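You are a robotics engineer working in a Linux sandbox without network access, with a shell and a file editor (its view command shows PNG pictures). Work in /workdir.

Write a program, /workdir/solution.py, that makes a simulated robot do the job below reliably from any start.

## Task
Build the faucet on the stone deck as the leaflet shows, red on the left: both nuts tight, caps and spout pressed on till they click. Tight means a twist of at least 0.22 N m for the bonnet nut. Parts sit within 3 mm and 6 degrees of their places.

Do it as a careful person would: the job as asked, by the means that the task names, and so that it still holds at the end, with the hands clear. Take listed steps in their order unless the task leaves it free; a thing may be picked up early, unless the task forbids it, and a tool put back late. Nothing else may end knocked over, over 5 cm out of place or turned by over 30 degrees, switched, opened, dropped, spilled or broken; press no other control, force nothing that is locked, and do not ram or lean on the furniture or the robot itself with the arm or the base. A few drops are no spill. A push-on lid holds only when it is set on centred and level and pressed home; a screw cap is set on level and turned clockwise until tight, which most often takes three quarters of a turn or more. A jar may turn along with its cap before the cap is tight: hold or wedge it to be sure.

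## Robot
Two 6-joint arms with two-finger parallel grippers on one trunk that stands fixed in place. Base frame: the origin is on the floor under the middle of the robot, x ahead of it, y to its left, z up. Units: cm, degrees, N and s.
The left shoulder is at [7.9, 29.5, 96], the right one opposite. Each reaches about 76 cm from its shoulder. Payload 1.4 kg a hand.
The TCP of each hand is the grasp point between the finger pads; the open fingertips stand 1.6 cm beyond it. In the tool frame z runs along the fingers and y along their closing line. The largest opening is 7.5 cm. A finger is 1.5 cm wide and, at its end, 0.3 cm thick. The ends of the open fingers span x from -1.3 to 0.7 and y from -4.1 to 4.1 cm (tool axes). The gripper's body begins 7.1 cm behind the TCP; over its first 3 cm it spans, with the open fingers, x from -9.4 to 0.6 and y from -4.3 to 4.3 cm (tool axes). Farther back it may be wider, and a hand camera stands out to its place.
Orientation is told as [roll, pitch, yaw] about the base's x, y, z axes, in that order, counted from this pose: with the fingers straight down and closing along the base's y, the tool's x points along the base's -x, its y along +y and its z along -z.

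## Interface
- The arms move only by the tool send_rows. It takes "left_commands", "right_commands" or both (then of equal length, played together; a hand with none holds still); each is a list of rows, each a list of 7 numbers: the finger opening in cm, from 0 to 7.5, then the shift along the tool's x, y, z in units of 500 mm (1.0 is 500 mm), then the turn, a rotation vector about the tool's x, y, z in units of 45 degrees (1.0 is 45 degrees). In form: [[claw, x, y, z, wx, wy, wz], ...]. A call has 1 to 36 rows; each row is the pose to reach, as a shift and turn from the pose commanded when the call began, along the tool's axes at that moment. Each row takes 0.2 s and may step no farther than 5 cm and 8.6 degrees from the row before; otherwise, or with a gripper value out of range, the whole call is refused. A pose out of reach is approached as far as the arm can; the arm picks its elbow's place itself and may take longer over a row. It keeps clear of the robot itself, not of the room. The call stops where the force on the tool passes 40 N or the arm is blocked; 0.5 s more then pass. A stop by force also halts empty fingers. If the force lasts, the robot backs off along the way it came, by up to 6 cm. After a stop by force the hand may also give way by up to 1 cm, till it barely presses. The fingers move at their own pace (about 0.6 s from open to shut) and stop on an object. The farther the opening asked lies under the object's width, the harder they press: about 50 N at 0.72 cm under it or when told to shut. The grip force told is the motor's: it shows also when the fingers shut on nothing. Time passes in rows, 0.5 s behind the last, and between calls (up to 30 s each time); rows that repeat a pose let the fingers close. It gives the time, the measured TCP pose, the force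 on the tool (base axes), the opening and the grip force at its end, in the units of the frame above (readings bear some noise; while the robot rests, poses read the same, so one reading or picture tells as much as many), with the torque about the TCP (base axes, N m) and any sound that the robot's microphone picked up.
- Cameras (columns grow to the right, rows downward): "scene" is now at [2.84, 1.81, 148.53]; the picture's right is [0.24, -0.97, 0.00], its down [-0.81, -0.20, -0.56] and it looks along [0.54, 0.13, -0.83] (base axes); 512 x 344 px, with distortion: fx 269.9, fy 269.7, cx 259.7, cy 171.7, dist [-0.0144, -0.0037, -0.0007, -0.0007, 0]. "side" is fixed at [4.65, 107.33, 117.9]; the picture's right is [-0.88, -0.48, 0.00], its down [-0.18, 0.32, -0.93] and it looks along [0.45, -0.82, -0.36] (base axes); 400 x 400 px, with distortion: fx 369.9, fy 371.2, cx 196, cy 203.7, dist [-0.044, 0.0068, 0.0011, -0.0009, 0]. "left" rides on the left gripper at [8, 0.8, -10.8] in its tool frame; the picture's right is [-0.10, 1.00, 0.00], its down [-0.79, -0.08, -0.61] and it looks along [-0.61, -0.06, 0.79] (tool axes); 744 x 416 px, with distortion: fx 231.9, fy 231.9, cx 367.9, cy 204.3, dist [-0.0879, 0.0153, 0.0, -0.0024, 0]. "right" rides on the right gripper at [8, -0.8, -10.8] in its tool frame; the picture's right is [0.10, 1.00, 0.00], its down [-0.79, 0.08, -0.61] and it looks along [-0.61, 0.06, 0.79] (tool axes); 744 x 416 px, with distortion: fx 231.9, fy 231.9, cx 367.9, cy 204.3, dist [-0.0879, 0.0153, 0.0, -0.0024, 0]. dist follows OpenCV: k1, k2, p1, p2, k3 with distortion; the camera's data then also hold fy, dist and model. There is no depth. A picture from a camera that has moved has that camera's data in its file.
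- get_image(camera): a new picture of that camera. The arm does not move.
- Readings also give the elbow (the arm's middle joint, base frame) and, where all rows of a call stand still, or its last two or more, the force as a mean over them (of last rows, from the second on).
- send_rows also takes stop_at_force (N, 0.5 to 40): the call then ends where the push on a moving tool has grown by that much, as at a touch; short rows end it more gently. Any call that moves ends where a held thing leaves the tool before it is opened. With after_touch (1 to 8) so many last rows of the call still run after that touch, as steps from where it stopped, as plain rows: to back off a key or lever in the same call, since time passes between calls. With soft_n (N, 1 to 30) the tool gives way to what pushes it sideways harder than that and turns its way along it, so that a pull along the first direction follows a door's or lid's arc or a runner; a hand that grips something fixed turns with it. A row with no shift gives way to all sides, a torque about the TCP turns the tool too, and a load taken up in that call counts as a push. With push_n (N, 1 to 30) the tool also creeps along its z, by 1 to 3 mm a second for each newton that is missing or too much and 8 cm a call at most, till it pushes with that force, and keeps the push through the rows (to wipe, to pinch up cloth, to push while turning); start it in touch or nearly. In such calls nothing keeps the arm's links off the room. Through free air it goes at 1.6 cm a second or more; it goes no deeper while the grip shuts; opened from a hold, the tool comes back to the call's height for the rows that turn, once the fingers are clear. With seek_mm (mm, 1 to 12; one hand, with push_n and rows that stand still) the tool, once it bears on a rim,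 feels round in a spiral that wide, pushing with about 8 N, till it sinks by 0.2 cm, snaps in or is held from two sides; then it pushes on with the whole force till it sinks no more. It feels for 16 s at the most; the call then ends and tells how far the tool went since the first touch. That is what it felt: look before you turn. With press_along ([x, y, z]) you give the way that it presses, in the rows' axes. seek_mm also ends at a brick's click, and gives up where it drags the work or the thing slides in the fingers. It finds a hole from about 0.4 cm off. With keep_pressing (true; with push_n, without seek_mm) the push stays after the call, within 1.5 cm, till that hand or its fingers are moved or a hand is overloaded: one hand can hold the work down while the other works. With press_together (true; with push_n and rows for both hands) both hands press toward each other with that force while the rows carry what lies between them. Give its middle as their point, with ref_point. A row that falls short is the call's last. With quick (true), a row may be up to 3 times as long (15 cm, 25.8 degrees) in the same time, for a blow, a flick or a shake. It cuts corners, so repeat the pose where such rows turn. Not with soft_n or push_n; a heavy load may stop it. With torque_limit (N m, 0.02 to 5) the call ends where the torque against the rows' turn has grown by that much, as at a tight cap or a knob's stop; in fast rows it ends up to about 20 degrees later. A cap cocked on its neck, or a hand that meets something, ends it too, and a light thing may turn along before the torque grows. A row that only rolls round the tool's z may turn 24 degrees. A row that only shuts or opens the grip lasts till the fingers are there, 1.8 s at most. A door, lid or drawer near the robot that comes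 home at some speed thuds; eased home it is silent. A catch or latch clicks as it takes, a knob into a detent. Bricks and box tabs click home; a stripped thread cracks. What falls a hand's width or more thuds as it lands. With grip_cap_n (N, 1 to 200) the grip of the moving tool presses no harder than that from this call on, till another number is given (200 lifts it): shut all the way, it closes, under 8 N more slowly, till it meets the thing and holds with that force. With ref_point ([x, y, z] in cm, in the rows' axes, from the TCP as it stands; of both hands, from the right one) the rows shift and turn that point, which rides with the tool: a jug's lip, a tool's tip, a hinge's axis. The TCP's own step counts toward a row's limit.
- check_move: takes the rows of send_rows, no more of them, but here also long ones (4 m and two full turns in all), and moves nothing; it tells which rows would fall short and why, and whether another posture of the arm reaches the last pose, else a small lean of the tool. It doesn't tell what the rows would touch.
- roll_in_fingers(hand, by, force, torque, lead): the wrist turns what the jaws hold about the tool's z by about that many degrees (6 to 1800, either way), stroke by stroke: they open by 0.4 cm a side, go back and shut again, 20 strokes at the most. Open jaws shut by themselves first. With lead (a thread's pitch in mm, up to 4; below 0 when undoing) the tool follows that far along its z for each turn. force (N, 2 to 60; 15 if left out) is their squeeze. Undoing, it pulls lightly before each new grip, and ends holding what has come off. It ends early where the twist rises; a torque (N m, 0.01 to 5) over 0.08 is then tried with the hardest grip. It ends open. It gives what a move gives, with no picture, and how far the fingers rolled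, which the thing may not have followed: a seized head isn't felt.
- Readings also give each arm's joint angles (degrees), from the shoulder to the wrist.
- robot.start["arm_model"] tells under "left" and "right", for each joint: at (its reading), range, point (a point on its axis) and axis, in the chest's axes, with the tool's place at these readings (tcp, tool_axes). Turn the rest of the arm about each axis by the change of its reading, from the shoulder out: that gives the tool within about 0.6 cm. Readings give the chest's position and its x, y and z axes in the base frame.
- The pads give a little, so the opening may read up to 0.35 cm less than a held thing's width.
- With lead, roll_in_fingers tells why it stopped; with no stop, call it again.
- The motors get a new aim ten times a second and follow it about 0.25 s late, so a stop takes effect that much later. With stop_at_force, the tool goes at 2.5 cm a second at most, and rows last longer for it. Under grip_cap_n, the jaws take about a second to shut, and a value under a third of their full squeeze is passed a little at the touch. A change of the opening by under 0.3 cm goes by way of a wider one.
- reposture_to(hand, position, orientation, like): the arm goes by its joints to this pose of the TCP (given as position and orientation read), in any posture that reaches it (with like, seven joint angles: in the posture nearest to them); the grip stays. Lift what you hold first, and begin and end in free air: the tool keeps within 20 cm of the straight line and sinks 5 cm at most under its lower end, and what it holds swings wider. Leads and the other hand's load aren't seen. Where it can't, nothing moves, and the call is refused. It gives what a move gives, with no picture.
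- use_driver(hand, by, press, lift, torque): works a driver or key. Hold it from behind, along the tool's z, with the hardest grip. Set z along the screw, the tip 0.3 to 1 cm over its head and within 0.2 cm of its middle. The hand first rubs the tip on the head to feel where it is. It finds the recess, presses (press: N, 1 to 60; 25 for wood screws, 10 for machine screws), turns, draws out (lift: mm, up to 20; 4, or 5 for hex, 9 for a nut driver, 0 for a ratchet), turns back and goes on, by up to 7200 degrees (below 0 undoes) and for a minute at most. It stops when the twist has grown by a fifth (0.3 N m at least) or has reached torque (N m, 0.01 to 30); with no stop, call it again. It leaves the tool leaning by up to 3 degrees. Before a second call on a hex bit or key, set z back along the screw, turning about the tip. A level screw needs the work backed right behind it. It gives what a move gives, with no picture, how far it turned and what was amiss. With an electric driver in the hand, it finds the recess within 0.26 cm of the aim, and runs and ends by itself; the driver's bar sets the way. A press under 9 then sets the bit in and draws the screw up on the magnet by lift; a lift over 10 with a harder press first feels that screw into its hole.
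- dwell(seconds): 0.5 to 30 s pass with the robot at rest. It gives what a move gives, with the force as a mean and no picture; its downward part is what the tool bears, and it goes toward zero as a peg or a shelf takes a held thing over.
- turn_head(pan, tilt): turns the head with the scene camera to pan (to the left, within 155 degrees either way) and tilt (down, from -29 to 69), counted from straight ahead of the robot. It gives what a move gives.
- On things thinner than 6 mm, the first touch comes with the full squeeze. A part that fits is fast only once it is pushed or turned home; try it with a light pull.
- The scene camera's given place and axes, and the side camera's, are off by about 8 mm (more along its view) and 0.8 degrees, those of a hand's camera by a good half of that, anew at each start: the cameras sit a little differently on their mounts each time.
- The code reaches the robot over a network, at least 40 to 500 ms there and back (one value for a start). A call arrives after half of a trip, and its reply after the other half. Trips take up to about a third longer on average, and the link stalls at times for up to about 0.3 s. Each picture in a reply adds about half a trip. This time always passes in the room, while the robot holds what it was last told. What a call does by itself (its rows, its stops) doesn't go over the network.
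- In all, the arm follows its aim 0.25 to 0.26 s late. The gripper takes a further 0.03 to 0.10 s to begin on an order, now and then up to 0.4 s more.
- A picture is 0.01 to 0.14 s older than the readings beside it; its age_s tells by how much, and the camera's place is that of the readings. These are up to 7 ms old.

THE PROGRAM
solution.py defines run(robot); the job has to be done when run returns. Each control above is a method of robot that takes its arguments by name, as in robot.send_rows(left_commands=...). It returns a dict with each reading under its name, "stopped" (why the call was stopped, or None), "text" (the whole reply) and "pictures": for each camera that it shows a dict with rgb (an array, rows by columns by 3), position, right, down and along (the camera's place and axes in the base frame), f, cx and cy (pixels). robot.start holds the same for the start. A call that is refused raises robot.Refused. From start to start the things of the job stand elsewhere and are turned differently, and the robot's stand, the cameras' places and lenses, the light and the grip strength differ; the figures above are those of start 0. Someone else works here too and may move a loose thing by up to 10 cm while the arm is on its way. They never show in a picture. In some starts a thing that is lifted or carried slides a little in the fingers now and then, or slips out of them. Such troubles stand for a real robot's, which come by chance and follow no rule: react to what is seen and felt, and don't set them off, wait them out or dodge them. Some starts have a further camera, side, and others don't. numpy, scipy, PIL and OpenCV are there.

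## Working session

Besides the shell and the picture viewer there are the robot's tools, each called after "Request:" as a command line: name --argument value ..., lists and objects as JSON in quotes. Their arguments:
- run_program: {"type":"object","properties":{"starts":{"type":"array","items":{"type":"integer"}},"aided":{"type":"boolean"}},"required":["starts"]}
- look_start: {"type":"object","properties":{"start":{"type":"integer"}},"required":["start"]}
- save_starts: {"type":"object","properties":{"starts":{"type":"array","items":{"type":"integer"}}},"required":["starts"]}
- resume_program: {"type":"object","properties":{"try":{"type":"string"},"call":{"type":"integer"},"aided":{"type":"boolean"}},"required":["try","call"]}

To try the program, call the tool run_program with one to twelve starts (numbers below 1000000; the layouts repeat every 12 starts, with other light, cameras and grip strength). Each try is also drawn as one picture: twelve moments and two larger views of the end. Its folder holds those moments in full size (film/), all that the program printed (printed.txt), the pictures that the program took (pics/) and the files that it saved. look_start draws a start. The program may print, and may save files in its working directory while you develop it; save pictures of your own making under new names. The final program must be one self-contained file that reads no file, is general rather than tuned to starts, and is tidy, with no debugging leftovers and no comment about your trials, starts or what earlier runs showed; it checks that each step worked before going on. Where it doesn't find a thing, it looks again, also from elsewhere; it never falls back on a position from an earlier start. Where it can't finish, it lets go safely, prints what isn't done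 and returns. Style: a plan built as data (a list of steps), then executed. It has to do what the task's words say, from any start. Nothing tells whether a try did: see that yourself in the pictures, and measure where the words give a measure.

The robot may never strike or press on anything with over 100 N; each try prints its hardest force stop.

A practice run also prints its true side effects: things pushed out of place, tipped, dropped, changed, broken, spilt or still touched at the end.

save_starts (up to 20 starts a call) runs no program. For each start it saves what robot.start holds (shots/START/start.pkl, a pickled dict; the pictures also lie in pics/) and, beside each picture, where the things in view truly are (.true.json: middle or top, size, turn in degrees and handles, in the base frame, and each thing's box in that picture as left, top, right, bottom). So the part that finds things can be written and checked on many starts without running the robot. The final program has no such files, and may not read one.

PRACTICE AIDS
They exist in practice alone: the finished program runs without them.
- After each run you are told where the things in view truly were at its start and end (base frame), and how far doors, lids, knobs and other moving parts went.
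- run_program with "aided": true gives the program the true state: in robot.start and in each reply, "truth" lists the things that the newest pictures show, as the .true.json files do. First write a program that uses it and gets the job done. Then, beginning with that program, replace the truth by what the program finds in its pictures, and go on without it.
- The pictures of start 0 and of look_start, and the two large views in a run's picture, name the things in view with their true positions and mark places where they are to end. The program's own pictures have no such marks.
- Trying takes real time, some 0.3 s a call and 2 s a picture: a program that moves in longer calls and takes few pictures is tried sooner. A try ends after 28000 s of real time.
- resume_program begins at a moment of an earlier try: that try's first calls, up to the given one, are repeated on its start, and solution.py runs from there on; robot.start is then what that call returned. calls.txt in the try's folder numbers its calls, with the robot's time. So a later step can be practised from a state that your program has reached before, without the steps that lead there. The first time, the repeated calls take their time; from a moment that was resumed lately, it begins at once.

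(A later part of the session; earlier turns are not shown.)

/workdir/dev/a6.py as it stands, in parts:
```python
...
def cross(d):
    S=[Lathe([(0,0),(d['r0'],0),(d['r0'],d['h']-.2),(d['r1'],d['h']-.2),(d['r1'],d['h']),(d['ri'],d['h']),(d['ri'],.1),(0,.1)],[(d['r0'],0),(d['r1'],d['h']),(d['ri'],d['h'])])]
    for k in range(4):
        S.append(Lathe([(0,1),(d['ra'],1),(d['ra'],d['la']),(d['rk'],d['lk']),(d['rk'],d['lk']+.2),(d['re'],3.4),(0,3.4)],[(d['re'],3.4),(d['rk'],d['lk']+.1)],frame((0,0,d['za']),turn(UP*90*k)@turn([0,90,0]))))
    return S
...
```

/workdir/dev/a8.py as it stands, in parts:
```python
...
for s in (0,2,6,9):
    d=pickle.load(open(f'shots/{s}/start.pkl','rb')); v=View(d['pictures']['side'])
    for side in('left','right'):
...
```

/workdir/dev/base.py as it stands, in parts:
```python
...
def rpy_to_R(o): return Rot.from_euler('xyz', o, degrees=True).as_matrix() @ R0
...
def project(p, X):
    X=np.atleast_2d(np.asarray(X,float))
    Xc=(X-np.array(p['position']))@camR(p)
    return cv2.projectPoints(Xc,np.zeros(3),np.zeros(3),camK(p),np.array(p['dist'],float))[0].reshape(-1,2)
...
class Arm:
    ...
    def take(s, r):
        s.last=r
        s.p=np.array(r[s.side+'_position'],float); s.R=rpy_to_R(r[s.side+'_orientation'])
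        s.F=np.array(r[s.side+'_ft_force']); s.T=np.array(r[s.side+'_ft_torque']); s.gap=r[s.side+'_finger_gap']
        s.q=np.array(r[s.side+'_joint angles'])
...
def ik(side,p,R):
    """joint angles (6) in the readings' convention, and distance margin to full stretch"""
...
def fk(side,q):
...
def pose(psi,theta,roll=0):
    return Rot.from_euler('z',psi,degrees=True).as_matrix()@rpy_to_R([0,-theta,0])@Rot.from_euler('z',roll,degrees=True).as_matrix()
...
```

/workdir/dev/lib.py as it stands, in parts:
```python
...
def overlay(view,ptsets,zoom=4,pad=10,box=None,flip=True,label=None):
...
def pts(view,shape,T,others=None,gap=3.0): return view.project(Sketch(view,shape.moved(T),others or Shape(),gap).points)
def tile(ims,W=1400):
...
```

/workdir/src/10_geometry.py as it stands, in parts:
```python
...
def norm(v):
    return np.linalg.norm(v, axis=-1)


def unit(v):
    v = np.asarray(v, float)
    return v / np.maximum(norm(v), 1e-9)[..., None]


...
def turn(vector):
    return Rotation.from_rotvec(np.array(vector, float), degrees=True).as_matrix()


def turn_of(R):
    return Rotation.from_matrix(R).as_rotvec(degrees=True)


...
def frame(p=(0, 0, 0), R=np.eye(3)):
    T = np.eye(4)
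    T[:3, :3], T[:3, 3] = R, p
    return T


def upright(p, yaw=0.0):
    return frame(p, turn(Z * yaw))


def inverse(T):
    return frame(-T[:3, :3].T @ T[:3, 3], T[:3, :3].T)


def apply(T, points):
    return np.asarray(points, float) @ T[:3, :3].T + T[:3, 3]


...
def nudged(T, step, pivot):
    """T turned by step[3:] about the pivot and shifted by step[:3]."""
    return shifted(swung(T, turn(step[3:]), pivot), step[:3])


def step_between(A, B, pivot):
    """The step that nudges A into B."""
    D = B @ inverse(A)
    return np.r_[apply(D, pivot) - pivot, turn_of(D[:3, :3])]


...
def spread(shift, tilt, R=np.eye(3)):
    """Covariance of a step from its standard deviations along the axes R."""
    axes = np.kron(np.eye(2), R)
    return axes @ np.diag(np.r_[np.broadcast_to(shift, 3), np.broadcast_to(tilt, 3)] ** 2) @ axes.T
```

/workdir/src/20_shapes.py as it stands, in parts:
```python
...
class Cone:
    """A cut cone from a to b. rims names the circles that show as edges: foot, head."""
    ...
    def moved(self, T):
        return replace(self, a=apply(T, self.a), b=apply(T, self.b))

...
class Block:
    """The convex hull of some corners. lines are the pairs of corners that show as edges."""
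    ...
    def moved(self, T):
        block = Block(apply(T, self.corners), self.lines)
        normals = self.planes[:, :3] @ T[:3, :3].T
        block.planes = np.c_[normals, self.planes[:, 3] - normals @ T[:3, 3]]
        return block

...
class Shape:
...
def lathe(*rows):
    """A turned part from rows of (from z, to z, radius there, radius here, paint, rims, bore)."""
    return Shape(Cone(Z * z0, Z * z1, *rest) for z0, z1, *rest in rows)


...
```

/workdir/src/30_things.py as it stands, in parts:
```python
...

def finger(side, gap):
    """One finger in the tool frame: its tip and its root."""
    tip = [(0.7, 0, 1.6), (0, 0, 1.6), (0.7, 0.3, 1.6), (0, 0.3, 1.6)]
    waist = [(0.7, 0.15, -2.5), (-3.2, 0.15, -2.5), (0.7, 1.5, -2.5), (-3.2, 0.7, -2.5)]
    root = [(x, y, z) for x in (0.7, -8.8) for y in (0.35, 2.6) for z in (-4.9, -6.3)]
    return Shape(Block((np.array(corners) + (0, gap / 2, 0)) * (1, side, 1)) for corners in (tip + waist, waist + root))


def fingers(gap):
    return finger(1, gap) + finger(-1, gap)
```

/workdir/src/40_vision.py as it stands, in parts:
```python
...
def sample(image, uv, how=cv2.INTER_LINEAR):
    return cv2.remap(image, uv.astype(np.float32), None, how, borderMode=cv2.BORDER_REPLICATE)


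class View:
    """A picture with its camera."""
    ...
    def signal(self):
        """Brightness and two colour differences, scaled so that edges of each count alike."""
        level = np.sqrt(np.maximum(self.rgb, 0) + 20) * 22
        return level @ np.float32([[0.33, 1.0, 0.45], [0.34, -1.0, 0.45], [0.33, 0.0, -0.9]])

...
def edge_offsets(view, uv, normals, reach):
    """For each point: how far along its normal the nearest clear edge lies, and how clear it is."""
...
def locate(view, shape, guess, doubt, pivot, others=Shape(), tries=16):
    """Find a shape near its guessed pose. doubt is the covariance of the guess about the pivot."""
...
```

View /workdir/v/a.png

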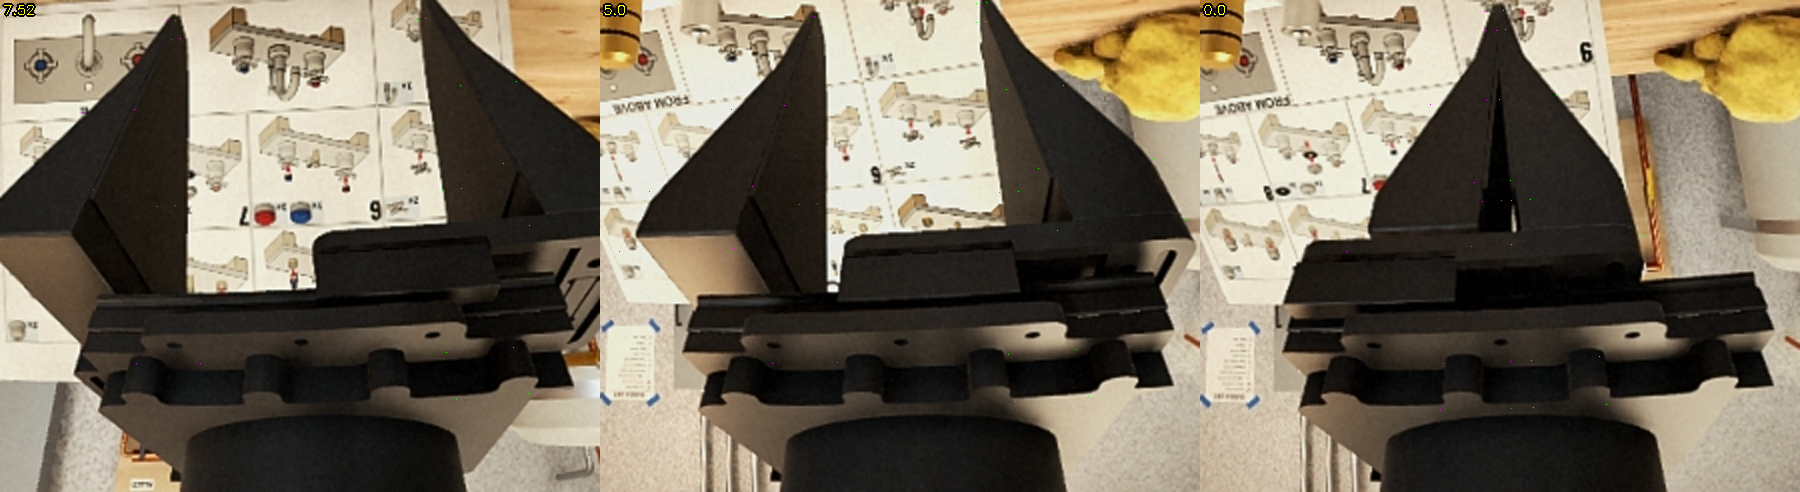

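```bash
cd /workdir && grep -n "def run" -A45 runs/005_start1/solution.py | head -70; cat > dev/b3.py <<'E'
import sys; sys.path.insert(0,'dev')
from lib import *
import base
for run in ('007_start10','007_start6'):
  log,_=pickle.load(open(f'runs/{run}/log.pkl','rb')); prev=None
  for i,(name,side,p,R,q,pic,tr,gap,cp,cR,F) in enumerate(log):
    qc=base.ik(side,cp,cR)[0]; qm=base.ik(side,p,R)[0]
    if name in('pose','back') and prev is not None and side=='left' and run.endswith('10'): print(name,side[0],qm.round(0),'moved',(qm-prev).round(1),'cmd-read',qc-qm)
    prev=qm
E
python3 dev/b3.py
```

```text
80:def run(robot):
81-    np.set_printoptions(precision=2,suppress=True,linewidth=200)
82-    L=Arm(robot,'left'); log=[]
83-    def go(p,R=None,**kw):
84-        r=L.go(p,R,**kw)
85-        qc=ik('left',L.cp,L.cR)[0]; qm=ik('left',L.p,L.R)[0]
86-        log.append((L.cp.copy(),L.cR.copy(),L.p.copy(),L.R.copy(),L.F,L.T,r['time']))
87-        print(L.cp,'err',L.p-L.cp,'dq',qm-qc,'F',L.F,r['time'],r['stopped'] or '')
88-    R=pose(-15,35)
89-    p=np.array([58,22,95.0])
90-    go(p,R); go(p,R); go(p,R,hold=5)
91-    for ax in range(3):
92-        print('axis',ax)
93-        for k in [1,2,3,4,5,6,5,4,3,2,1,0,-1,-2,-3,-4,-5,-6,0]:
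94-            q=p.copy(); q[ax]+=0.25*k; go(q)
95-    print('big')
96-    for d in [(5,0,0),(-8,0,0),(0,8,0),(0,-8,0),(0,0,6),(0,0,-4)]:
97-        go(p+d); go(p)
98-    pickle.dump(log,open('fric.pkl','wb'))
pose l [  3.  36.  70.  62.  83. -29.] moved [-30.2  -9.2   0.2  43.   19.8  -5.4] cmd-read [ 0.19  1.02 -1.1  -0.05 -0.4  -0.32]
pose l [ 3. 36. 70. 59. 90. -1.] moved [ 0.2  0.2  0.  -2.1  6.7 28.2] cmd-read [ 0.06  0.19  0.06 -0.45  0.38  0.7 ]
pose l [ 3. 37. 68. 61. 97. 29.] moved [ 0.1  0.8 -1.6  2.   7.5 29.4] cmd-read [0.03 0.01 0.42 0.08 0.29 0.44]
pose l [ -1.  22.  98.  31.  72. -29.] moved [ -4.4 -14.7  29.8 -30.8 -25.5 -57.3] cmd-read [ 0.08 -0.3   0.02 -0.5  -0.52 -0.63]
pose l [  3.  19. 103.  24.  90.  -0.] moved [ 4.2 -3.   4.8 -6.8 17.9 28.1] cmd-read [ 0.18 -0.11 -0.13 -0.56  0.41  0.45]
pose l [  7.  21.  99.  29. 108.  29.] moved [ 4.4  2.4 -4.5  5.6 18.8 29. ] cmd-read [ 0.05  0.31 -0.29  0.7   0.42  0.65]
pose l [ -5.  14. 117.   4.  61. -25.] moved [-12.6  -7.3  18.6 -25.6 -47.2 -53.8] cmd-read [ 0.12  0.14 -0.02 -0.24 -0.47 -0.63]
pose l [  3.  11. 123.  -5.  90.  -0.] moved [ 8.4 -3.4  6.3 -9.  28.5 24.9] cmd-read [ 0.   -0.45  0.34 -0.79  0.24  0.35]
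pose l [ 12.  14. 117.   2. 119.  25.] moved [ 8.3  3.3 -6.   7.6 29.  25.6] cmd-read [ 0.    0.24 -0.36  1.15  0.47  0.66]
pose l [ 19.  48.  50.  69.  83. -28.] moved [  7.1  33.7 -67.6  66.2 -35.8 -53.7] cmd-read [ 0.   -0.05  0.31  0.51 -0.36 -0.76]
pose l [19. 47. 52. 67. 90. -0.] moved [ 0.  -0.7  2.2 -2.   6.7 28.2] cmd-read [ 0.01 -0.23 -0.14 -0.23  0.36  0.21]
pose l [19. 48. 49. 69. 97. 29.] moved [-0.   1.  -2.9  2.8  7.4 28.9] cmd-read [ 0.08 -0.31  1.   -0.22  0.43  0.45]
pose l [ 15.  30.  87.  34.  72. -28.] moved [ -3.8 -18.4  37.8 -35.3 -25.2 -57. ] cmd-read [-0.12 -0.2   0.   -0.46 -0.53 -0.62]
pose l [18. 27. 92. 27. 89. -1.] moved [ 3.6 -2.9  5.2 -7.1 17.4 27.6] cmd-read [ 0.21 -0.2   0.   -0.51  0.71  0.6 ]
pose l [ 23.  29.  87.  33. 108.  28.] moved [ 4.   2.3 -4.7  5.8 18.9 29. ] cmd-read [ 0.1   0.4  -0.5   0.83  0.45  0.42]
pose l [ 11.  21. 108.   6.  62. -25.] moved [-11.4  -7.9  20.4 -26.8 -46.3 -53.4] cmd-read [ 0.01  0.14 -0.1  -0.2  -0.63 -0.4 ]
pose l [ 19.  17. 115.  -4.  89.  -1.] moved [ 7.4 -3.6  7.  -9.6 27.4 24.3] cmd-read [ 0.17 -0.13 -0.14 -0.34  0.67  0.61]
pose l [ 26.  21. 108.   4. 118.  25.] moved [ 7.6  3.4 -6.6  8.1 28.7 25.1] cmd-read [ 0.11  0.3  -0.54  1.2   0.62  0.78]
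back l [  3.  23. 108.  15.  90.   0.] moved [-22.9   1.7  -0.3  10.9 -27.8 -24.2] cmd-read [ 0.04 -0.42  0.14 -0.62 -0.22 -0.33]
back l [  3.  22. 108.  14.  90.   0.] moved [-0.1 -0.5  0.1 -1.1 -0.  -0.1] cmd-read [ 0.11  0.11  0.08  0.51 -0.19 -0.27]
back l [  3.  22. 108.  14.  89.  -1.] moved [-0.3 -0.1  0.   0.2 -0.9 -1. ] cmd-read [0.39 0.16 0.08 0.35 0.7  0.69]
back l [  3.  22. 108.  14.  90.   0.] moved [ 0.4  0.2 -0.1 -0.   1.   1.2] cmd-read [ 0.03 -0.    0.21  0.39 -0.35 -0.49]
back l [  3.  22. 108.  16.  90.   0.] moved [-0.1 -0.3 -0.1  1.4 -0.1 -0.1] cmd-read [ 0.09  0.26  0.34 -1.   -0.25 -0.37]
back l [  3.  22. 108.  14.  90.   0.] moved [ 0.1  0.5  0.4 -1.5  0.   0.1] cmd-read [ 0.02 -0.19 -0.09  0.48 -0.3  -0.42]
```

```bash
cd /workdir && sed -n 1,44p runs/005_start1/printed.txt | cut -c1-170; sed -n 44,64p runs/005_start1/printed.txt | cut -c1-170 | awk 'NR%2'
```

```text
[58. 22. 95.] err [-0.41  0.19 -0.02] dq [-0.31 -0.14 -0.1   1.23 -0.77 -0.91] F [-7.3  0.2 -2.2] 2.8 
[58. 22. 95.] err [-0.21  0.18  0.03] dq [-0.29 -0.05 -0.2   0.82 -0.6  -0.69] F [-7.9  1.9 -1.6] 3.7 
[58. 22. 95.] err [-0.2   0.18  0.03] dq [-0.3  -0.02 -0.24  0.83 -0.6  -0.7 ] F [-7.1  1.8 -0.3] 5.5 
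axis 0
[58.25 22.   95.  ] err [-0.13  0.05  0.11] dq [-0.13 -0.12 -0.15  0.52 -0.44 -0.53] F [-9.3  2.  -2.8] 6.3 
[58.5 22.  95. ] err [0.   0.   0.18] dq [-0.12 -0.16 -0.08  0.09 -0.53 -0.58] F [-10.1   1.2  -2.3] 7.2 
[58.75 22.   95.  ] err [ 0.04 -0.09  0.16] dq [ 0.   -0.35  0.4  -0.52 -0.4  -0.45] F [-10.    1.6  -2.7] 8.0 
[59. 22. 95.] err [ 0.14 -0.09  0.24] dq [-0.02 -0.29  0.21 -0.58 -0.43 -0.46] F [-10.3   0.9  -2.9] 8.8 
[59.25 22.   95.  ] err [ 0.14 -0.06  0.19] dq [-0.04 -0.31  0.36 -0.72 -0.39 -0.39] F [-10.3   0.5  -3.1] 9.7 
[59.5 22.  95. ] err [ 0.2  -0.09  0.25] dq [-0.02 -0.24  0.15 -0.68 -0.39 -0.37] F [-10.7   1.7  -2.1] 10.5 
[59.25 22.   95.  ] err [-0.07 -0.05 -0.31] dq [-0.03  0.19  0.27 -0.11 -0.41 -0.38] F [10.3 -0.4  1.3] 11.4 
[59. 22. 95.] err [-0.15 -0.07 -0.33] dq [ 0.02  0.3   0.01  0.33 -0.35 -0.36] F [10.4 -0.8  2.1] 12.2 
[58.75 22.   95.  ] err [-0.14 -0.03 -0.3 ] dq [-0.06  0.54 -0.53  0.85 -0.47 -0.44] F [11.  -0.8  2. ] 13.1 
[58.5 22.  95. ] err [-0.08 -0.03 -0.4 ] dq [-0.06  0.81 -0.77  0.92 -0.46 -0.45] F [11.1 -1.7  2.1] 13.9 
[58.25 22.   95.  ] err [-0.15 -0.03 -0.33] dq [-0.05  0.71 -0.81  1.15 -0.45 -0.45] F [10.  -0.6  1.5] 14.8 
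[58. 22. 95.] err [-0.18  0.   -0.37] dq [-0.08  0.62 -0.56  1.   -0.46 -0.47] F [10.7 -0.8  1.4] 15.6 
[57.75 22.   95.  ] err [-0.21  0.02 -0.35] dq [-0.1   0.53 -0.46  0.99 -0.48 -0.49] F [10.1 -0.2  1.3] 16.4 
[57.5 22.  95. ] err [-0.27 -0.01 -0.47] dq [-0.05  0.39  0.04  0.62 -0.45 -0.45] F [10.2 -0.3  1.1] 17.3 
[57.25 22.   95.  ] err [-0.25  0.06 -0.44] dq [-0.14  0.42 -0.06  0.71 -0.5  -0.52] F [ 9.7 -0.6  1.3] 18.1 
[57. 22. 95.] err [-0.25  0.02 -0.35] dq [-0.1   0.42 -0.27  0.91 -0.47 -0.48] F [ 9.6 -0.1  1.3] 19.0 
[56.75 22.   95.  ] err [-0.21  0.   -0.38] dq [-0.08  0.43 -0.18  0.7  -0.48 -0.46] F [10.3 -0.5  1.8] 19.8 
[56.5 22.  95. ] err [-0.18  0.05 -0.34] dq [-0.15  0.48 -0.34  0.82 -0.52 -0.52] F [ 9.8 -1.3  1.3] 20.7 
[58. 22. 95.] err [0.24 0.04 0.24] dq [-0.17 -0.38  0.47 -1.06 -0.38 -0.31] F [-8.2  0.7 -1.1] 21.6 
axis 1
[58.   22.25 95.  ] err [ 0.15 -0.04  0.25] dq [-0.05 -0.19 -0.03 -0.36 -0.25 -0.08] F [-9.9  1.7 -2.4] 22.4 
[58.  22.5 95. ] err [ 0.18 -0.03  0.26] dq [-0.04 -0.12 -0.15 -0.32 -0.13  0.09] F [-5.4  0.4 -2.1] 23.3 
[58.   22.75 95.  ] err [0.22 0.01 0.26] dq [-0.06 -0.05 -0.27 -0.29  0.03  0.33] F [-6.5  0.2 -2. ] 24.1 
[58. 23. 95.] err [0.14 0.   0.1 ] dq [ 0.02  0.03 -0.15 -0.21  0.28  0.61] F [ 3.3 -0.9  2.2] 24.9 
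[58.   23.25 95.  ] err [ 0.14 -0.06  0.1 ] dq [ 0.11  0.04 -0.17 -0.22  0.38  0.77] F [ 2.  -1.3  0.9] 25.8 
[58.  23.5 95. ] err [ 0.07  0.04 -0.06] dq [ 0.04  0.13 -0.05 -0.13  0.48  0.7 ] F [ 0.2 -0.9 -0.6] 26.6 
[58.   23.25 95.  ] err [ 0.02  0.01 -0.11] dq [ 0.07  0.12  0.03 -0.09  0.39  0.54] F [ 6.  -0.4  1.5] 27.5 
[58. 23. 95.] err [-0.02  0.07 -0.12] dq [-0.03  0.01  0.22 -0.16  0.22  0.3 ] F [-3.3  1.4 -2. ] 28.3 
[58.   22.75 95.  ] err [-0.04  0.09 -0.11] dq [-0.09 -0.03  0.26 -0.13  0.02  0.  ] F [-4.8  1.1 -2.8] 29.2 
[58.  22.5 95. ] err [0.03 0.04 0.05] dq [-0.05 -0.14  0.19 -0.24 -0.07 -0.19] F [-7.8  0.7 -2.3] 30.0 
[58.   22.25 95.  ] err [0.03 0.05 0.05] dq [-0.09 -0.13  0.18 -0.22 -0.2  -0.39] F [-8.   2.1 -2.4] 30.9 
[58. 22. 95.] err [0.17 0.   0.15] dq [-0.09 -0.04 -0.07 -0.35 -0.35 -0.53] F [-10.4   2.8  -2.7] 31.7 
[58.   21.75 95.  ] err [ 0.1  -0.04  0.16] dq [-0.09 -0.19  0.14 -0.4  -0.49 -0.45] F [-5.1  1.9 -1.1] 32.5 
[58.  21.5 95. ] err [0.12 0.01 0.14] dq [-0.15 -0.16  0.14 -0.43 -0.52 -0.5 ] F [-10.2   1.5  -1.6] 33.4 
[58.   21.25 95.  ] err [0.1  0.08 0.16] dq [-0.23 -0.24  0.22 -0.43 -0.57 -0.57] F [-4.4  1.3 -0.7] 34.2 
[58. 21. 95.] err [0.09 0.02 0.19] dq [-0.14 -0.26  0.18 -0.38 -0.47 -0.57] F [-8.   1.5 -1.1] 35.1 
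[58.   20.75 95.  ] err [0.1  0.01 0.2 ] dq [-0.13 -0.33  0.32 -0.55 -0.47 -0.56] F [-9.5  1.6 -1.6] 35.9 
[58.  20.5 95. ] err [ 0.02 -0.07  0.19] dq [-0.01 -0.41  0.42 -0.49 -0.39 -0.47] F [1.2 0.5 1.9] 36.9 
[58. 22. 95.] err [-0.05  0.01 -0.27] dq [ 0.08  0.05  0.46 -0.36  0.48  0.8 ] F [ 6.8 -0.7  1.8] 37.7 
axis 2
axis 2
[58.  22.  95.5] err [ 0.07  0.08 -0.4 ] dq [ 0.01  0.01  0.94 -1.1   0.5   0.59] F [-1.5  0.1 -3. ] 39.4 
[58. 22. 96.] err [ 0.14  0.16 -0.25] dq [-0.1   0.05  0.58 -0.87  0.42  0.51] F [-3.8  1.  -4. ] 41.2 
[58.  22.  96.5] err [ 0.1   0.17 -0.25] dq [-0.11 -0.08  0.79 -0.95  0.42  0.5 ] F [-3.8 -0.1 -3.4] 42.9 
[58. 22. 96.] err [-0.18  0.16 -0.17] dq [-0.06 -0.06  0.29  0.24  0.41  0.5 ] F [ 6.1 -1.1  2.1] 44.6 
[58.  22.  95.5] err [-0.25  0.13 -0.17] dq [ 0.    0.08 -0.06  0.73  0.47  0.53] F [ 4.6 -0.8  3.2] 46.3 
[58. 22. 95.] err [-0.24  0.08 -0.11] dq [ 0.06  0.13 -0.26  0.89  0.51  0.58] F [ 4.6 -1.2  2.5] 48.0 
[58.  22.  94.5] err [-0.28  0.06 -0.13] dq [ 0.08  0.03 -0.07  0.8   0.46  0.51] F [ 6.5 -0.7  2.1] 49.7 
[58. 22. 94.] err [-0.11  0.17  0.12] dq [-0.08  0.1  -0.63  0.99  0.4   0.48] F [1.6 0.4 2.4] 51.5 
[58.  22.  93.5] err [-0.18  0.12  0.09] dq [-0.    0.03 -0.49  1.02  0.45  0.54] F [ 0.7 -0.8  3. ] 53.2 
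big
```

```bash
cd /workdir && cat > dev/b4.py <<'E'
import sys; sys.path.insert(0,'dev')
from lib import *
log=pickle.load(open('runs/006_start1/log.pkl','rb'))
ims=[]
for i,(name,side,p,R,q,pic,tr) in enumerate(log):
    v=View(pic); c=[t for t in tr if t['name']==name]
    if not c: print(i,name,'none'); continue
    t=min(c,key=lambda t:norm(np.array(t['centre'])-p)); c=np.array(t['centre'])
    print(i,name,side[0],'dist %.1f'%norm(c-v.eye),'elev %.0f'%np.degrees(np.arcsin(unit(v.eye-c)[2])),t['size'],t['foot_top_z'])
E
python3 dev/b4.py; sed -n 1,200p dev/cal.py | head -80
```

```text
0 cart none
1 tall none
2 cross none
3 nut none
4 gasket none
5 redcap none
6 low none
7 valveL none
8 shank none
9 valveR none
10 white none
11 bluecap none
12 rod none
13 spout none
14 bluecart none
import sys,pickle; sys.path.insert(0,'dev')
from vis import *
from scipy.optimize import least_squares
np.set_printoptions(precision=2,suppress=True,linewidth=200)
def calibrate(build,dims,free,views,poses,iters=(5,3,2,1.5,1.5),tiltw=0.3,verbose=True):
    """fit the named dimensions and one pose per view"""
    dims=dict(dims); poses=[p.copy() for p in poses]; d0=dict(dims)
    def geo(d,T,v):
        eye=apply(inv(T),v.eye); S=build(d); E=[s.edges(eye,0.2,True) for s in S]
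        P=np.vstack([e[0] for e in E]); D=np.vstack([e[1] for e in E]); return S,eye,P,D
    def mod(T,x): return frame(T[:3,3]+x[:3],turn(x[3:])@T[:3,:3])
    for reach in iters:
        M=[]
        for v,T in zip(views,poses):
            S,eye,P,D=geo(dims,T,v); uv=v.project(apply(T,P)); t=unit(v.project(apply(T,P+0.02*D))-uv); n=np.c_[t[:,1],-t[:,0]]
            ok=visible(P,eye,S)&v.within(uv,6)
            s,g=profiles(v,uv,n,reach); gg=g*np.exp(-0.5*(s/reach/0.8)**2)
            pk=np.zeros_like(g,bool); pk[:,1:-1]=(g[:,1:-1]>=g[:,2:])&(g[:,1:-1]>g[:,:-2]); k=np.clip(np.argmax(gg*pk,1),1,len(s)-2); i=np.arange(len(k))
            a,b,c=g[i,k-1],g[i,k],g[i,k+1]; off=s[k]+0.25*np.clip(0.5*(a-c)/np.minimum(a-2*b+c,-1e-6),-1,1)
            w=ok*pk[i,k]*np.clip((b-5)/30,0,1); M.append((uv+off[:,None]*n,n,w))
        def res(x):
            d=dict(dims); d.update(zip(free,x[:len(free)])); out=[[(d[k]-d0[k])*1.0 for k in free]]
            for j,(v,T,(m,n,w)) in enumerate(zip(views,poses,M)):
                y=x[len(free)+6*j:][:6]; T2=mod(T,y); P=geo(d,T2,v)[2]
                out+= [((v.project(apply(T2,P))-m)*n).sum(1)*w, y[3:]*tiltw]
            return np.concatenate(out)
        x=least_squares(res,np.r_[[dims[k] for k in free],np.zeros(6*len(views))],loss='cauchy',f_scale=0.25*reach,max_nfev=12).x
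        dims.update(zip(free,x[:len(free)])); poses=[mod(T,x[len(free)+6*j:][:6]) for j,T in enumerate(poses)]
    if verbose:
        print({k:round(float(dims[k]),2) for k in free})
        for T in poses: print('  ',T[:3,3],Rot.from_matrix(T[:3,:3]).as_euler('xyz',degrees=True))
    return dims,poses
def show(build,d,v,T,zoom=6,pad=8):
    eye=apply(inv(T),v.eye); S=build(d); E=[s.edges(eye,0.2) for s in S]; P=np.vstack([e[0] for e in E])
    uv=v.project(apply(T,P[visible(P,eye,S)])); uv=uv[v.within(uv)]
    return overlay(v,uv,np.r_[uv.min(0)-pad,uv.max(0)+pad],zoom)
def tile(ims,W=1500):
    rows=[];row=[];w=0
    for im in ims:
        if row and w+im.shape[1]>W: rows.append(row);row=[];w=0
        row.append(im);w+=im.shape[1]
    rows.append(row); out=[]
    W=max(sum(i.shape[1] for i in r) for r in rows)
    for r in rows:
        h=max(i.shape[0] for i in r); x=np.hstack([np.pad(i,((0,h-i.shape[0]),(0,0),(0,0))) for i in r]); out.append(np.pad(x,((0,0),(0,W-x.shape[1]),(0,0))))
    return np.vstack(out)
```

```bash
cd /workdir && cat >> src/30_things.py <<'E'


def tube(path, radius):
    return Shape(Cone(np.array(a, float), np.array(b, float), radius, radius, rims="") for a, b in zip(path, path[1:]))


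def cartridge(colour):
    return lathe((0, 2.1, 0.97, 0.97, "white", "f"), (2.1, 2.35, 1.3, 1.3, "", "fh"),
                 (2.35, 4.87, 0.8, 0.8, colour, "fh"), (4.87, 7.8, 0.43, 0.43, "brass", "h"))


def index_cap(colour):
    return lathe((0, 0.9, 1.0, 1.0, "", "f"), (0.9, 1.5, 1.1, 1.1, colour, "fh"))


def cross_handle():
    shape = lathe((0, 1.9, 1.1, 1.1, "", "f"), (1.9, 2.2, 1.25, 1.25, "", "fh", 0.45))
    arm = Shape([Cone(np.array([1.1, 0, 1.5]), np.array([2.4, 0, 1.5]), 0.45, 0.45, rims=""),
                 Cone(np.array([2.4, 0, 1.5]), np.array([3.4, 0, 1.5]), 0.69, 0.69, rims="h")])
    for yaw in (0, 90, 180, 270):
        shape += arm.moved(upright((0, 0, 0), yaw))
    return shape


NUT = lathe((0, 1.8, 1.8, 1.8, "brass", "fh", 0.84))
TALL_BASE = lathe((0, 3.3, 2.7, 2.7, "", "f"), (3.3, 4.7, 2.7, 1.35, "", "h", 0.88))
GASKET = lathe((0, 0.5, 2.65, 2.65, "dark", "fh", 0.85))
LOW_BASE = lathe((0, 1.1, 2.55, 2.55, "", "fh"), (1.1, 2.1, 2.55, 1.65, "", "h", 0.83))
ROD = lathe((0, 9.5, 0.3, 0.3, "", "h"))
ROD_CAP = lathe((0, 0.86, 0.73, 0.73, "", "f"), (0.86, 2.2, 0.9, 0.9, "white", "fh"))
CROSS_HANDLE = cross_handle()
E
cat > dev/b4.py <<'E'
import sys; sys.path.insert(0,'dev')
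from lib import *
log=pickle.load(open('runs/006_start1/log.pkl','rb'))
N={'cart':('red cartridge',cartridge('red')),'tall':('tall handle base',TALL_BASE),'cross':('cross handle',CROSS_HANDLE),'nut':('bonnet nut',NUT),'gasket':('spout gasket',GASKET),'redcap':('red index cap',index_cap('red')),'low':('low spout base',LOW_BASE),'white':('white rod cap',ROD_CAP),'rod':('lift rod',ROD),'spout':('gooseneck spout',None)}
ims=[]
for i,(name,side,p,R,q,pic,tr) in enumerate(log):
    if name not in N: continue
    v=View(pic); c=[t for t in tr if t['name']==N[name][0]]
    t=min(c,key=lambda t:norm(np.array(t['centre'])-p)); c=np.array(t['centre'])
    print(i,name,side[0],'dist %.1f'%norm(c-v.eye),'elev %.0f'%np.degrees(np.arcsin(unit(v.eye-c)[2])),t['size'],t['foot_top_z'],t['yaw'])
    sh=N[name][1]
    if sh is None: continue
    T0=upright((*c[:2],t['foot_top_z'][0]),t['yaw'])
    m=locate(v,sh,T0,spread(0.6,2.5),v.eye,fingers(7.5).moved(frame(p,R)),tries=16)
    P=pts(v,sh,m.pose); z=int(np.clip(300/(np.ptp(P,axis=0).max()+16),2,9))
    ims.append(overlay(v,[P],z,pad=8,label=f'{name} {m.score:.2f}'))
cv2.imwrite('v/a.png',tile(ims,1400))
E
python3 dev/b4.py
```

```text
0 cart l dist 14.9 elev 27 [2.6, 2.6, 7.8] [74.0, 81.8] -17.0
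1 tall l dist 16.4 elev 44 [5.4, 5.4, 4.7] [74.0, 78.7] -19.0
2 cross l dist 15.9 elev 42 [6.8, 6.8, 2.2] [74.4, 76.6] -125.0
3 nut l dist 15.5 elev 37 [3.8, 3.6, 1.8] [74.4, 76.2] -91.0
4 gasket l dist 16.3 elev 25 [5.6, 5.3, 0.5] [75.3, 75.8] -91.0
5 redcap l dist 15.1 elev 35 [2.2, 2.2, 1.5] [74.4, 75.9] 142.0
6 low l dist 15.4 elev 36 [5.4, 5.1, 2.1] [74.4, 76.5] 157.0
10 white r dist 11.4 elev 50 [1.8, 1.8, 2.2] [74.0, 76.2] -94.0
12 rod r dist 19.3 elev 43 [0.6, 0.6, 9.5] [74.4, 83.9] -90.0
13 spout r dist 25.2 elev 32 [2.9, 11.0, 14.0] [74.3, 88.4] -90.0
```

View /workdir/v/a.png

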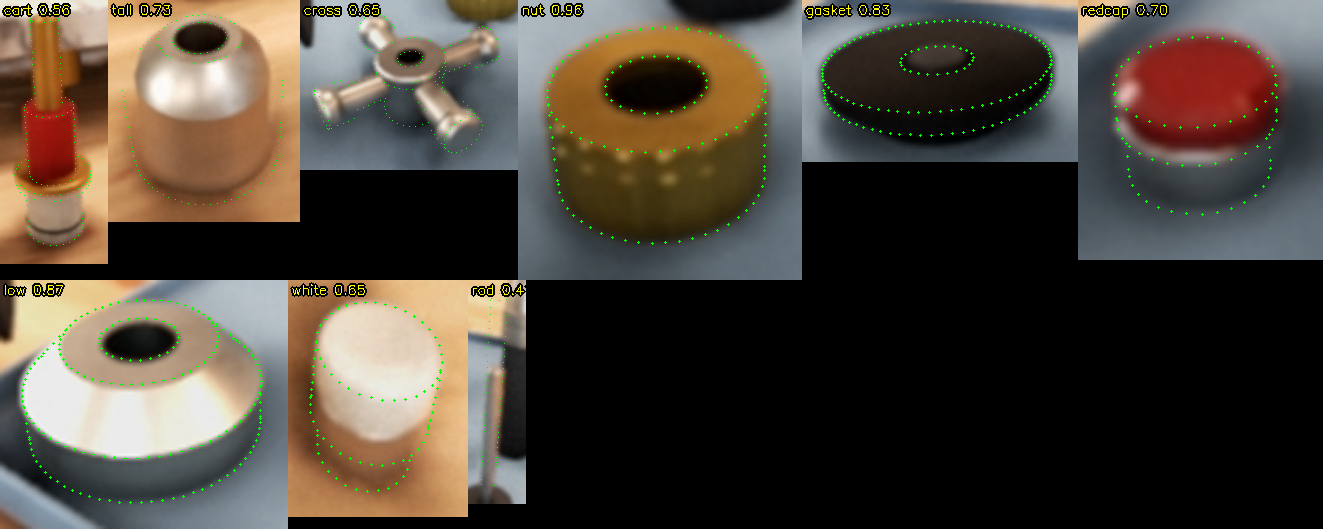

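```bash
cd /workdir && cat > src/50_kinematics.py <<'E'


# ----------------------------------------------------------------------------------------------
# The arms' build: six joints from the shoulder to the wrist.
# ----------------------------------------------------------------------------------------------

SIDES = ("left", "right")
MIRROR = {"left": -1.0, "right": 1.0}
SHOULDER = {"left": np.array([6.0, 30.0, 96.0]), "right": np.array([6.0, -30.0, 96.0])}
SHOULDER_ARM, UPPER_ARM, FOREARM, WRIST, ELBOW_KINK = 2.0, 26.4, 25.225, 7.4, 13.755
WRIST_IN_TOOL = np.array([-4.4, 0.0, -16.63])
JOINT_RANGE = np.array([[-148, 173], [-88, 118], [ELBOW_KINK, 175], [-88, 88], [2, 178], [-118, 118]])
FINGERS_DOWN = np.diag([-1.0, 1.0, -1.0])
FINGERTIP = np.array([0.7, 0.0, 1.6])


def leaning(yaw, lean):
    """The tool's axes with the fingers closing level and leaning from straight down toward yaw."""
    return turn(Z * yaw) @ turn(Y * -lean) @ FINGERS_DOWN


def forward(side, q):
    """The tool's pose, and a point and the axis of each joint."""
    mirror = MIRROR[side]
    swing, lift, elbow, pitch, splay, roll = np.radians(q)
    out = np.array([math.cos(mirror * swing), math.sin(mirror * swing), 0.0])
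    across = np.array([-out[1], out[0], 0.0])
    slopes = lift + np.array([0, elbow - math.radians(ELBOW_KINK), elbow + pitch, elbow + pitch + math.pi / 2])
    upper, fore, wrist, under = np.outer(np.sin(slopes), out) + np.outer(np.cos(slopes), Z)
    points = np.cumsum([SHOULDER[side], SHOULDER_ARM * out, UPPER_ARM * upper, FOREARM * fore, WRIST * wrist, 0 * Z], axis=0)
    z = wrist * math.sin(splay) + across * mirror * math.cos(splay)
    x = under * math.cos(roll) + np.cross(z, under) * mirror * math.sin(roll)
    R = np.c_[x, np.cross(z, x), z]
    return frame(points[-1] - R @ WRIST_IN_TOOL, R), points, np.array([mirror * Z, across, across, across, mirror * under, mirror * z])


def solve(side, pose):
    """The joint angles for a pose, and the reach that is left over there."""
    mirror, x, z = MIRROR[side], pose[:3, 0], pose[:3, 2]
    centre = apply(pose, WRIST_IN_TOOL) - SHOULDER[side]
    out = unit(centre * (1, 1, 0))
    slope = math.atan2(z @ out, z[2]) % (2 * math.pi)
    ahead, up = centre @ out - SHOULDER_ARM - WRIST * math.sin(slope), centre[2] - WRIST * math.cos(slope)
    span = math.hypot(ahead, up)
    bend = math.acos(np.clip((span ** 2 - UPPER_ARM ** 2 - FOREARM ** 2) / (2 * UPPER_ARM * FOREARM), -1, 1))
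    lift = math.atan2(ahead, up) - math.atan2(FOREARM * math.sin(bend), UPPER_ARM + FOREARM * math.cos(bend))
    elbow = bend + math.radians(ELBOW_KINK)
    under = out * math.cos(slope) - Z * math.sin(slope)
    q = (mirror * math.atan2(out[1], out[0]), lift, elbow, slope - lift - elbow,
         math.acos(np.clip(mirror * (z[1] * out[0] - z[0] * out[1]), -1, 1)),
         mirror * math.atan2(np.cross(under, x) @ z, under @ x))
    return np.degrees(q), UPPER_ARM + FOREARM - span


def gravity_load(points, axes):
    """Roughly the torque of the arm's own weight on each joint, as a share of the most it bears."""
    masses = np.array([(points[1] + points[2]) / 2, (points[2] + points[3]) / 2, points[3], points[4]])
    weights = np.array([1.0, 1.0, 0.5, 1.0]) * (np.arange(6)[:, None] <= np.array([1, 2, 3, 5]))
    torques = np.einsum("jm,jmi,ji->j", weights, np.cross(masses - points[:, None], -Z), axes)
    return torques / np.array([1, 120, 60, 10, 10, 10])
E
cat > dev/b5.py <<'E'
import sys; sys.path.insert(0,'dev')
from lib import *
import base
rng=np.random.default_rng(0)
for side in SIDES:
    q=np.array([10,30,80,20,70,25.])+rng.normal(0,5,6)
    T,P,A=forward(side,q); p,R=base.fk(side,q); print(np.abs(T-frame(p,R)).max(),solve(side,T)[0]-q)
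    J=np.array([step_between(T,forward(side,q+1e-4*e)[0],T[:3,3])/1e-4 for e in np.eye(6)]).T
    Ja=np.c_[np.radians(np.cross(A,T[:3,3]-P)),A].T
    print(np.abs(J-Ja).max(0), gravity_load(P,A))
print(np.abs(leaning(20,35)-base.pose(20,35)).max())
t=time.time(); [solve('left',T) for _ in range(200)]; print((time.time()-t)/200); t=time.time(); [forward('left',q) for _ in range(200)]; print((time.time()-t)/200)
E
python3 dev/b5.py
```

```text
7.105427357601002e-15 [ 0.  0. -0.  0.  0.  0.]
[0. 0. 0. 0. 0. 0.] [0.   0.78 0.92 0.54 0.   0.  ]
4.263256414560601e-14 [ 0.  0.  0. -0.  0.  0.]
[0. 0. 0. 0. 0. 0.] [0.   0.84 0.93 0.61 0.   0.  ]
0.0
6.559014320373536e-05
0.00011582016944885255
```

```bash
cd /workdir && cat > dev/b6.py <<'E'
import sys; sys.path.insert(0,'dev')
from lib import *
import base
from scipy.optimize import least_squares
from scipy.sparse import lil_matrix
V=[]
for s in range(12):
    st=pickle.load(open(f'shots/{s}/start.pkl','rb'))
    for side in SIDES:
        H=frame(st[side+'_position'],base.rpy_to_R(st[side+'_orientation'])); v=View(st['pictures'][side]); v.pose=inverse(H)@v.pose
        V.append((v,st[side+'_finger_gap'],(s,side)))
for s in (10,6):
    log,_=pickle.load(open(f'runs/007_start{s}/log.pkl','rb'))
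    for i,(name,side,p,R,q,pic,tr,gap,cp,cR,F) in enumerate(log):
        if name=='gap' or i in(17,20):
            v=View(pic); v.pose=inverse(frame(p,R))@v.pose; V.append((v,gap,(s,side)))
for side in SIDES: print(side,np.mean([v.pose for v,g,k in V if k[1]==side],0).round(4), np.std([v.pose[:3,3] for v,g,k in V if k[1]==side],0))
keys=sorted({k for _,_,k in V}); zs=np.array([1.6,1.35,0.3,-0.8,-2.0,-3.2,-4.4])
yo=np.array([0.15,0.3,0.6,0.9,1.4,2.0,2.5]); xb=np.array([0.2,0,-0.7,-1.6,-2.7,-5,-7.5]); yi=np.array([0,0,0,0,0.1,0.2,0.3])
def model(g,gap):
    yo,xb=g[:7],g[7:14]; P=[];D=[]
    for sgn in(1,-1):
        for C in (np.c_[0.7+0*zs,sgn*(gap/2+yo),zs],np.c_[xb,sgn*(gap/2+yi),zs]):
            for k,(a,b) in enumerate(zip(C,C[1:])):
                n=1 if k==0 else 4
                for t in (np.arange(n)+.5)/n: P.append(a+t*(b-a));D.append(unit(b-a))
        P.append([0.7,sgn*(gap/2+0.07),1.6]);D.append(Y)
    return np.array(P),np.array(D)
g=np.r_[yo,xb]; M={k:np.zeros(6) for k in keys}
def proj(v,m,P): return v.project(apply(nudged(np.eye(4),m,v.eye),P))
# coarse: dark mask slide
for v,gap,k in V[:24]:
    P,D=model(g,gap); best=[]
    for dx in np.arange(-1.2,1.21,0.1):
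      for dy in np.arange(-1.2,1.21,0.1):
        m=np.r_[v.pose[:3,:2]@[dx,dy],0,0,0] 
        uv=v.project(P+m[:3]); n=unit(v.project(P+m[:3]+.02*D)-uv)[:,::-1]*(1,-1)
        L=sample(v.signal[...,0],uv[:,None]+np.array([-2,2])[:,None]*n[:,None]); best.append((np.minimum(np.abs(L[:,0]-L[:,1]),60).mean()-0.2*L.min(1).mean(),tuple(m)))
    M[k]=np.array(max(best)[1])
for reach in (6,4,3,2,1.5,1.5):
    obs=[]
    for v,gap,k in V:
        P,D=model(g,gap); uv=proj(v,M[k],P); n=unit(proj(v,M[k],P+.02*D)-uv)[:,::-1]*(1,-1)
        off,w=edge_offsets(v,uv,n,reach)
        if gap<4: w=w*(np.abs(P[:,0]-0.7)<1e-6)
        obs.append((uv+off[:,None]*n,n,w))
    def res(x):
        out=[(x[:14]-g)*0.3]; ms=x[14:].reshape(-1,6); out.append((ms/[.45,.45,.45,.45,.45,.45]*0.4).ravel()); c={}
        for (v,gap,k),(m,n,w) in zip(V,obs):
            if round(gap,2) not in c: c[round(gap,2)]=model(x[:14],gap)[0]
            r=((proj(v,ms[keys.index(k)],c[round(gap,2)])-m)*n).sum(1)*w; s=0.3*reach; out.append(np.sign(r)*s*np.sqrt(np.log1p((r/s)**2)))
        return np.concatenate(out)
    r=least_squares(res,np.r_[g,np.concatenate([M[k] for k in keys])],max_nfev=4); g=r.x[:14]; M=dict(zip(keys,r.x[14:].reshape(-1,6)))
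    print(reach,g,np.sqrt(np.mean(r.fun**2)))
A=np.array(list(M.values())); print('mean',A.mean(0),'std',A.std(0))
ims=[overlay(v,[proj(v,M[k],model(g,gap)[0])],2,box=(220,155,520,310),flip=False,label=f'{gap} {k}') for v,gap,k in [V[0],V[7],V[26],V[29]]]
cv2.imwrite('v/a.png',tile(ims,1300))
E
time python3 dev/b6.py
```

```text
left [[ -0.1   -0.79  -0.61   8.  ]
 [  1.    -0.08  -0.06   0.79]
 [ -0.    -0.61   0.79 -10.78]
 [  0.     0.     0.     1.  ]] [0.07 0.06 0.04]
right [[  0.1   -0.79  -0.61   8.  ]
 [  1.     0.08   0.06  -0.8 ]
 [ -0.    -0.61   0.79 -10.78]
 [  0.     0.     0.     1.  ]] [0.05 0.04 0.01]
6 [ 0.11  0.25  0.44  0.66  1.12  1.63  2.14 -0.42 -0.65 -1.7  -2.4  -3.62 -4.66 -7.52] 0.594548114911538
4 [ 0.2   0.25  0.45  0.62  1.09  1.6   2.1  -0.56 -0.84 -1.75 -2.43 -3.63 -4.76 -6.43] 0.4008509778546851
3 [ 0.21  0.26  0.46  0.64  1.1   1.61  2.12 -0.5  -0.76 -1.69 -2.38 -3.57 -4.72 -6.04] 0.3274158636540513
2 [ 0.22  0.27  0.47  0.65  1.11  1.62  2.13 -0.47 -0.71 -1.65 -2.34 -3.53 -4.69 -5.98] 0.2788833003931413
1.5 [ 0.23  0.28  0.48  0.66  1.12  1.63  2.14 -0.44 -0.67 -1.61 -2.31 -3.5  -4.66 -5.93] 0.2428005242682186
1.5 [ 0.23  0.28  0.48  0.66  1.12  1.64  2.14 -0.41 -0.65 -1.6  -2.3  -3.48 -4.65 -5.92] 0.2401637694388469
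mean [-0.04 -0.02 -0.25  0.01  0.01 -0.01] std [0.37 0.34 0.4  0.32 0.25 0.32]
real	0m58.935s
user	0m58.158s
sys	0m0.692s
```

View /workdir/v/a.png

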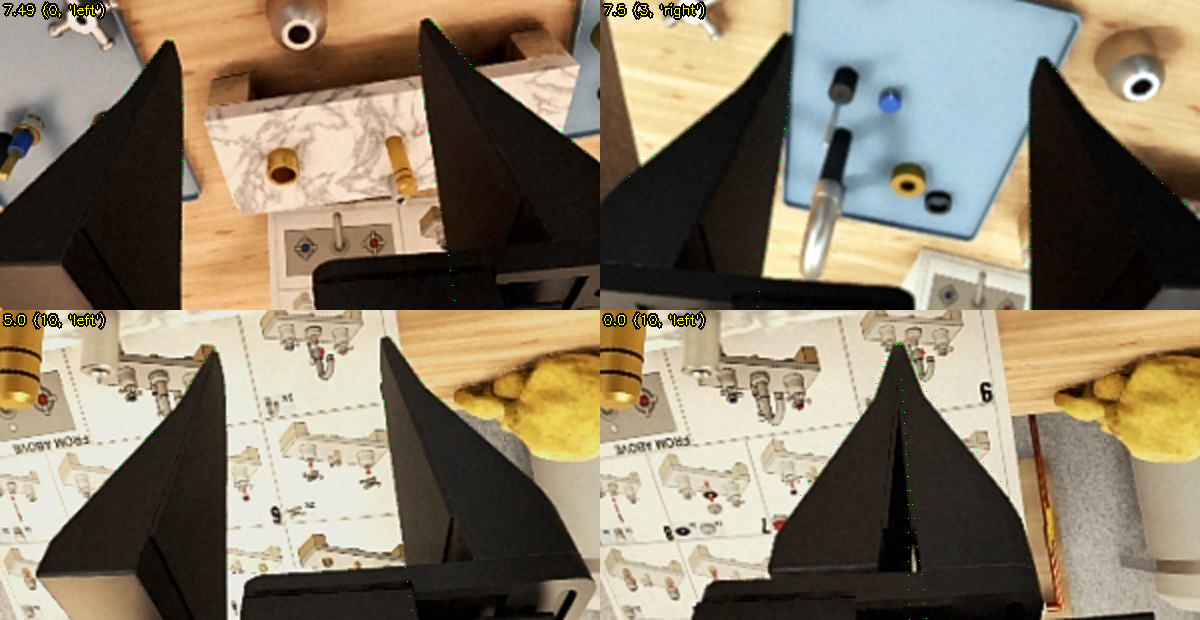

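```bash
cd /workdir && python3 - <<'E'
s=open('src/30_things.py').read()
a=s.index('def finger(side, gap):'); b=s.index('def tube(path')
s=s[:a]+'''# A finger's sections in the tool frame: z, its back in x, its inner and outer face in y.
FINGER_SECTIONS = [(1.35, -0.48, 0.0, 0.24), (0.05, -1.62, 0.0, 0.47), (-1.05, -2.34, 0.0, 0.66),
                   (-4.65, -5.95, 0.31, 2.14), (-7.1, -8.8, 0.31, 2.6)]


def fingers(gap):
    corners = np.array([[(0.66, outer, z), (back, inner, z), (0.66, inner, z), (back, (inner + outer) / 2, z)]
                        for z, back, inner, outer in FINGER_SECTIONS]).reshape(-1, 3)
    end = np.r_[corners[:12], [(x, y, 1.6) for x in (-0.2, 0.35) for y in (0, 0.2)]]
    parts = (end, [(0, 2), (0, 4), (1, 5), (4, 8), (5, 9)]), (corners[8:16], [(0, 4), (1, 5)]), (corners[12:], [])
    return Shape(Block((points + (0, gap / 2, 0)) * (1, side, 1), lines) for side in (1, -1) for points, lines in parts)


'''+s[b:]
open('src/30_things.py','w').write(s)
E
cat > dev/b7.py <<'E'
import sys; sys.path.insert(0,'dev')
from lib import *
for s in (10,6):
    log,_=pickle.load(open(f'runs/007_start{s}/log.pkl','rb')); R_={'left':[],'right':[]}; t=time.time()
    for i,(name,side,p,R,q,pic,tr,gap,cp,cR,F) in enumerate(log):
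        if gap<4 : continue
        v=View(pic); v.pose=inverse(frame(p,R))@v.pose
        m=locate(v,fingers(gap),np.eye(4),spread(0.45,0.35),v.eye,tries=8)
        R_[side].append(np.r_[m.pose[:3,3],turn_of(m.pose[:3,:3]),m.score])
    for k,r in R_.items():
        r=np.array(r); print(s,k,len(r),np.median(r,0),r.std(0),r.min(0)[-1], np.abs(r-np.median(r,0)).max(0)[:3])
    print((time.time()-t)/len(log), np.sqrt(np.diag(m.spread)))
E
python3 dev/b7.py
```

```text
10 left 25 [ 0.18  0.15  0.35 -0.06  0.45 -0.1   0.66] [0.03 0.04 0.05 0.06 0.04 0.04 0.01] 0.6212690318224267 [0.06 0.09 0.2 ]
10 right 9 [-0.21  0.6   0.3   0.27  0.3  -0.02  0.64] [0.16 0.06 0.08 0.13 0.18 0.08 0.01] 0.6176547281084048 [0.5  0.16 0.22]
0.03174579434278535 [0.03 0.06 0.05 0.14 0.2  0.21]
6 left 25 [-0.7  -0.33  0.05 -0.   -0.09 -0.06  0.64] [0.03 0.06 0.04 0.06 0.04 0.05 0.01] 0.6155374154865313 [0.06 0.11 0.1 ]
6 right 9 [ 0.53  0.13 -0.23  0.22 -0.03 -0.1   0.65] [0.01 0.04 0.02 0.04 0.05 0.06 0.01] 0.6283761347300558 [0.02 0.07 0.04]
0.031968308658134645 [0.04 0.05 0.05 0.14 0.23 0.2 ]
```

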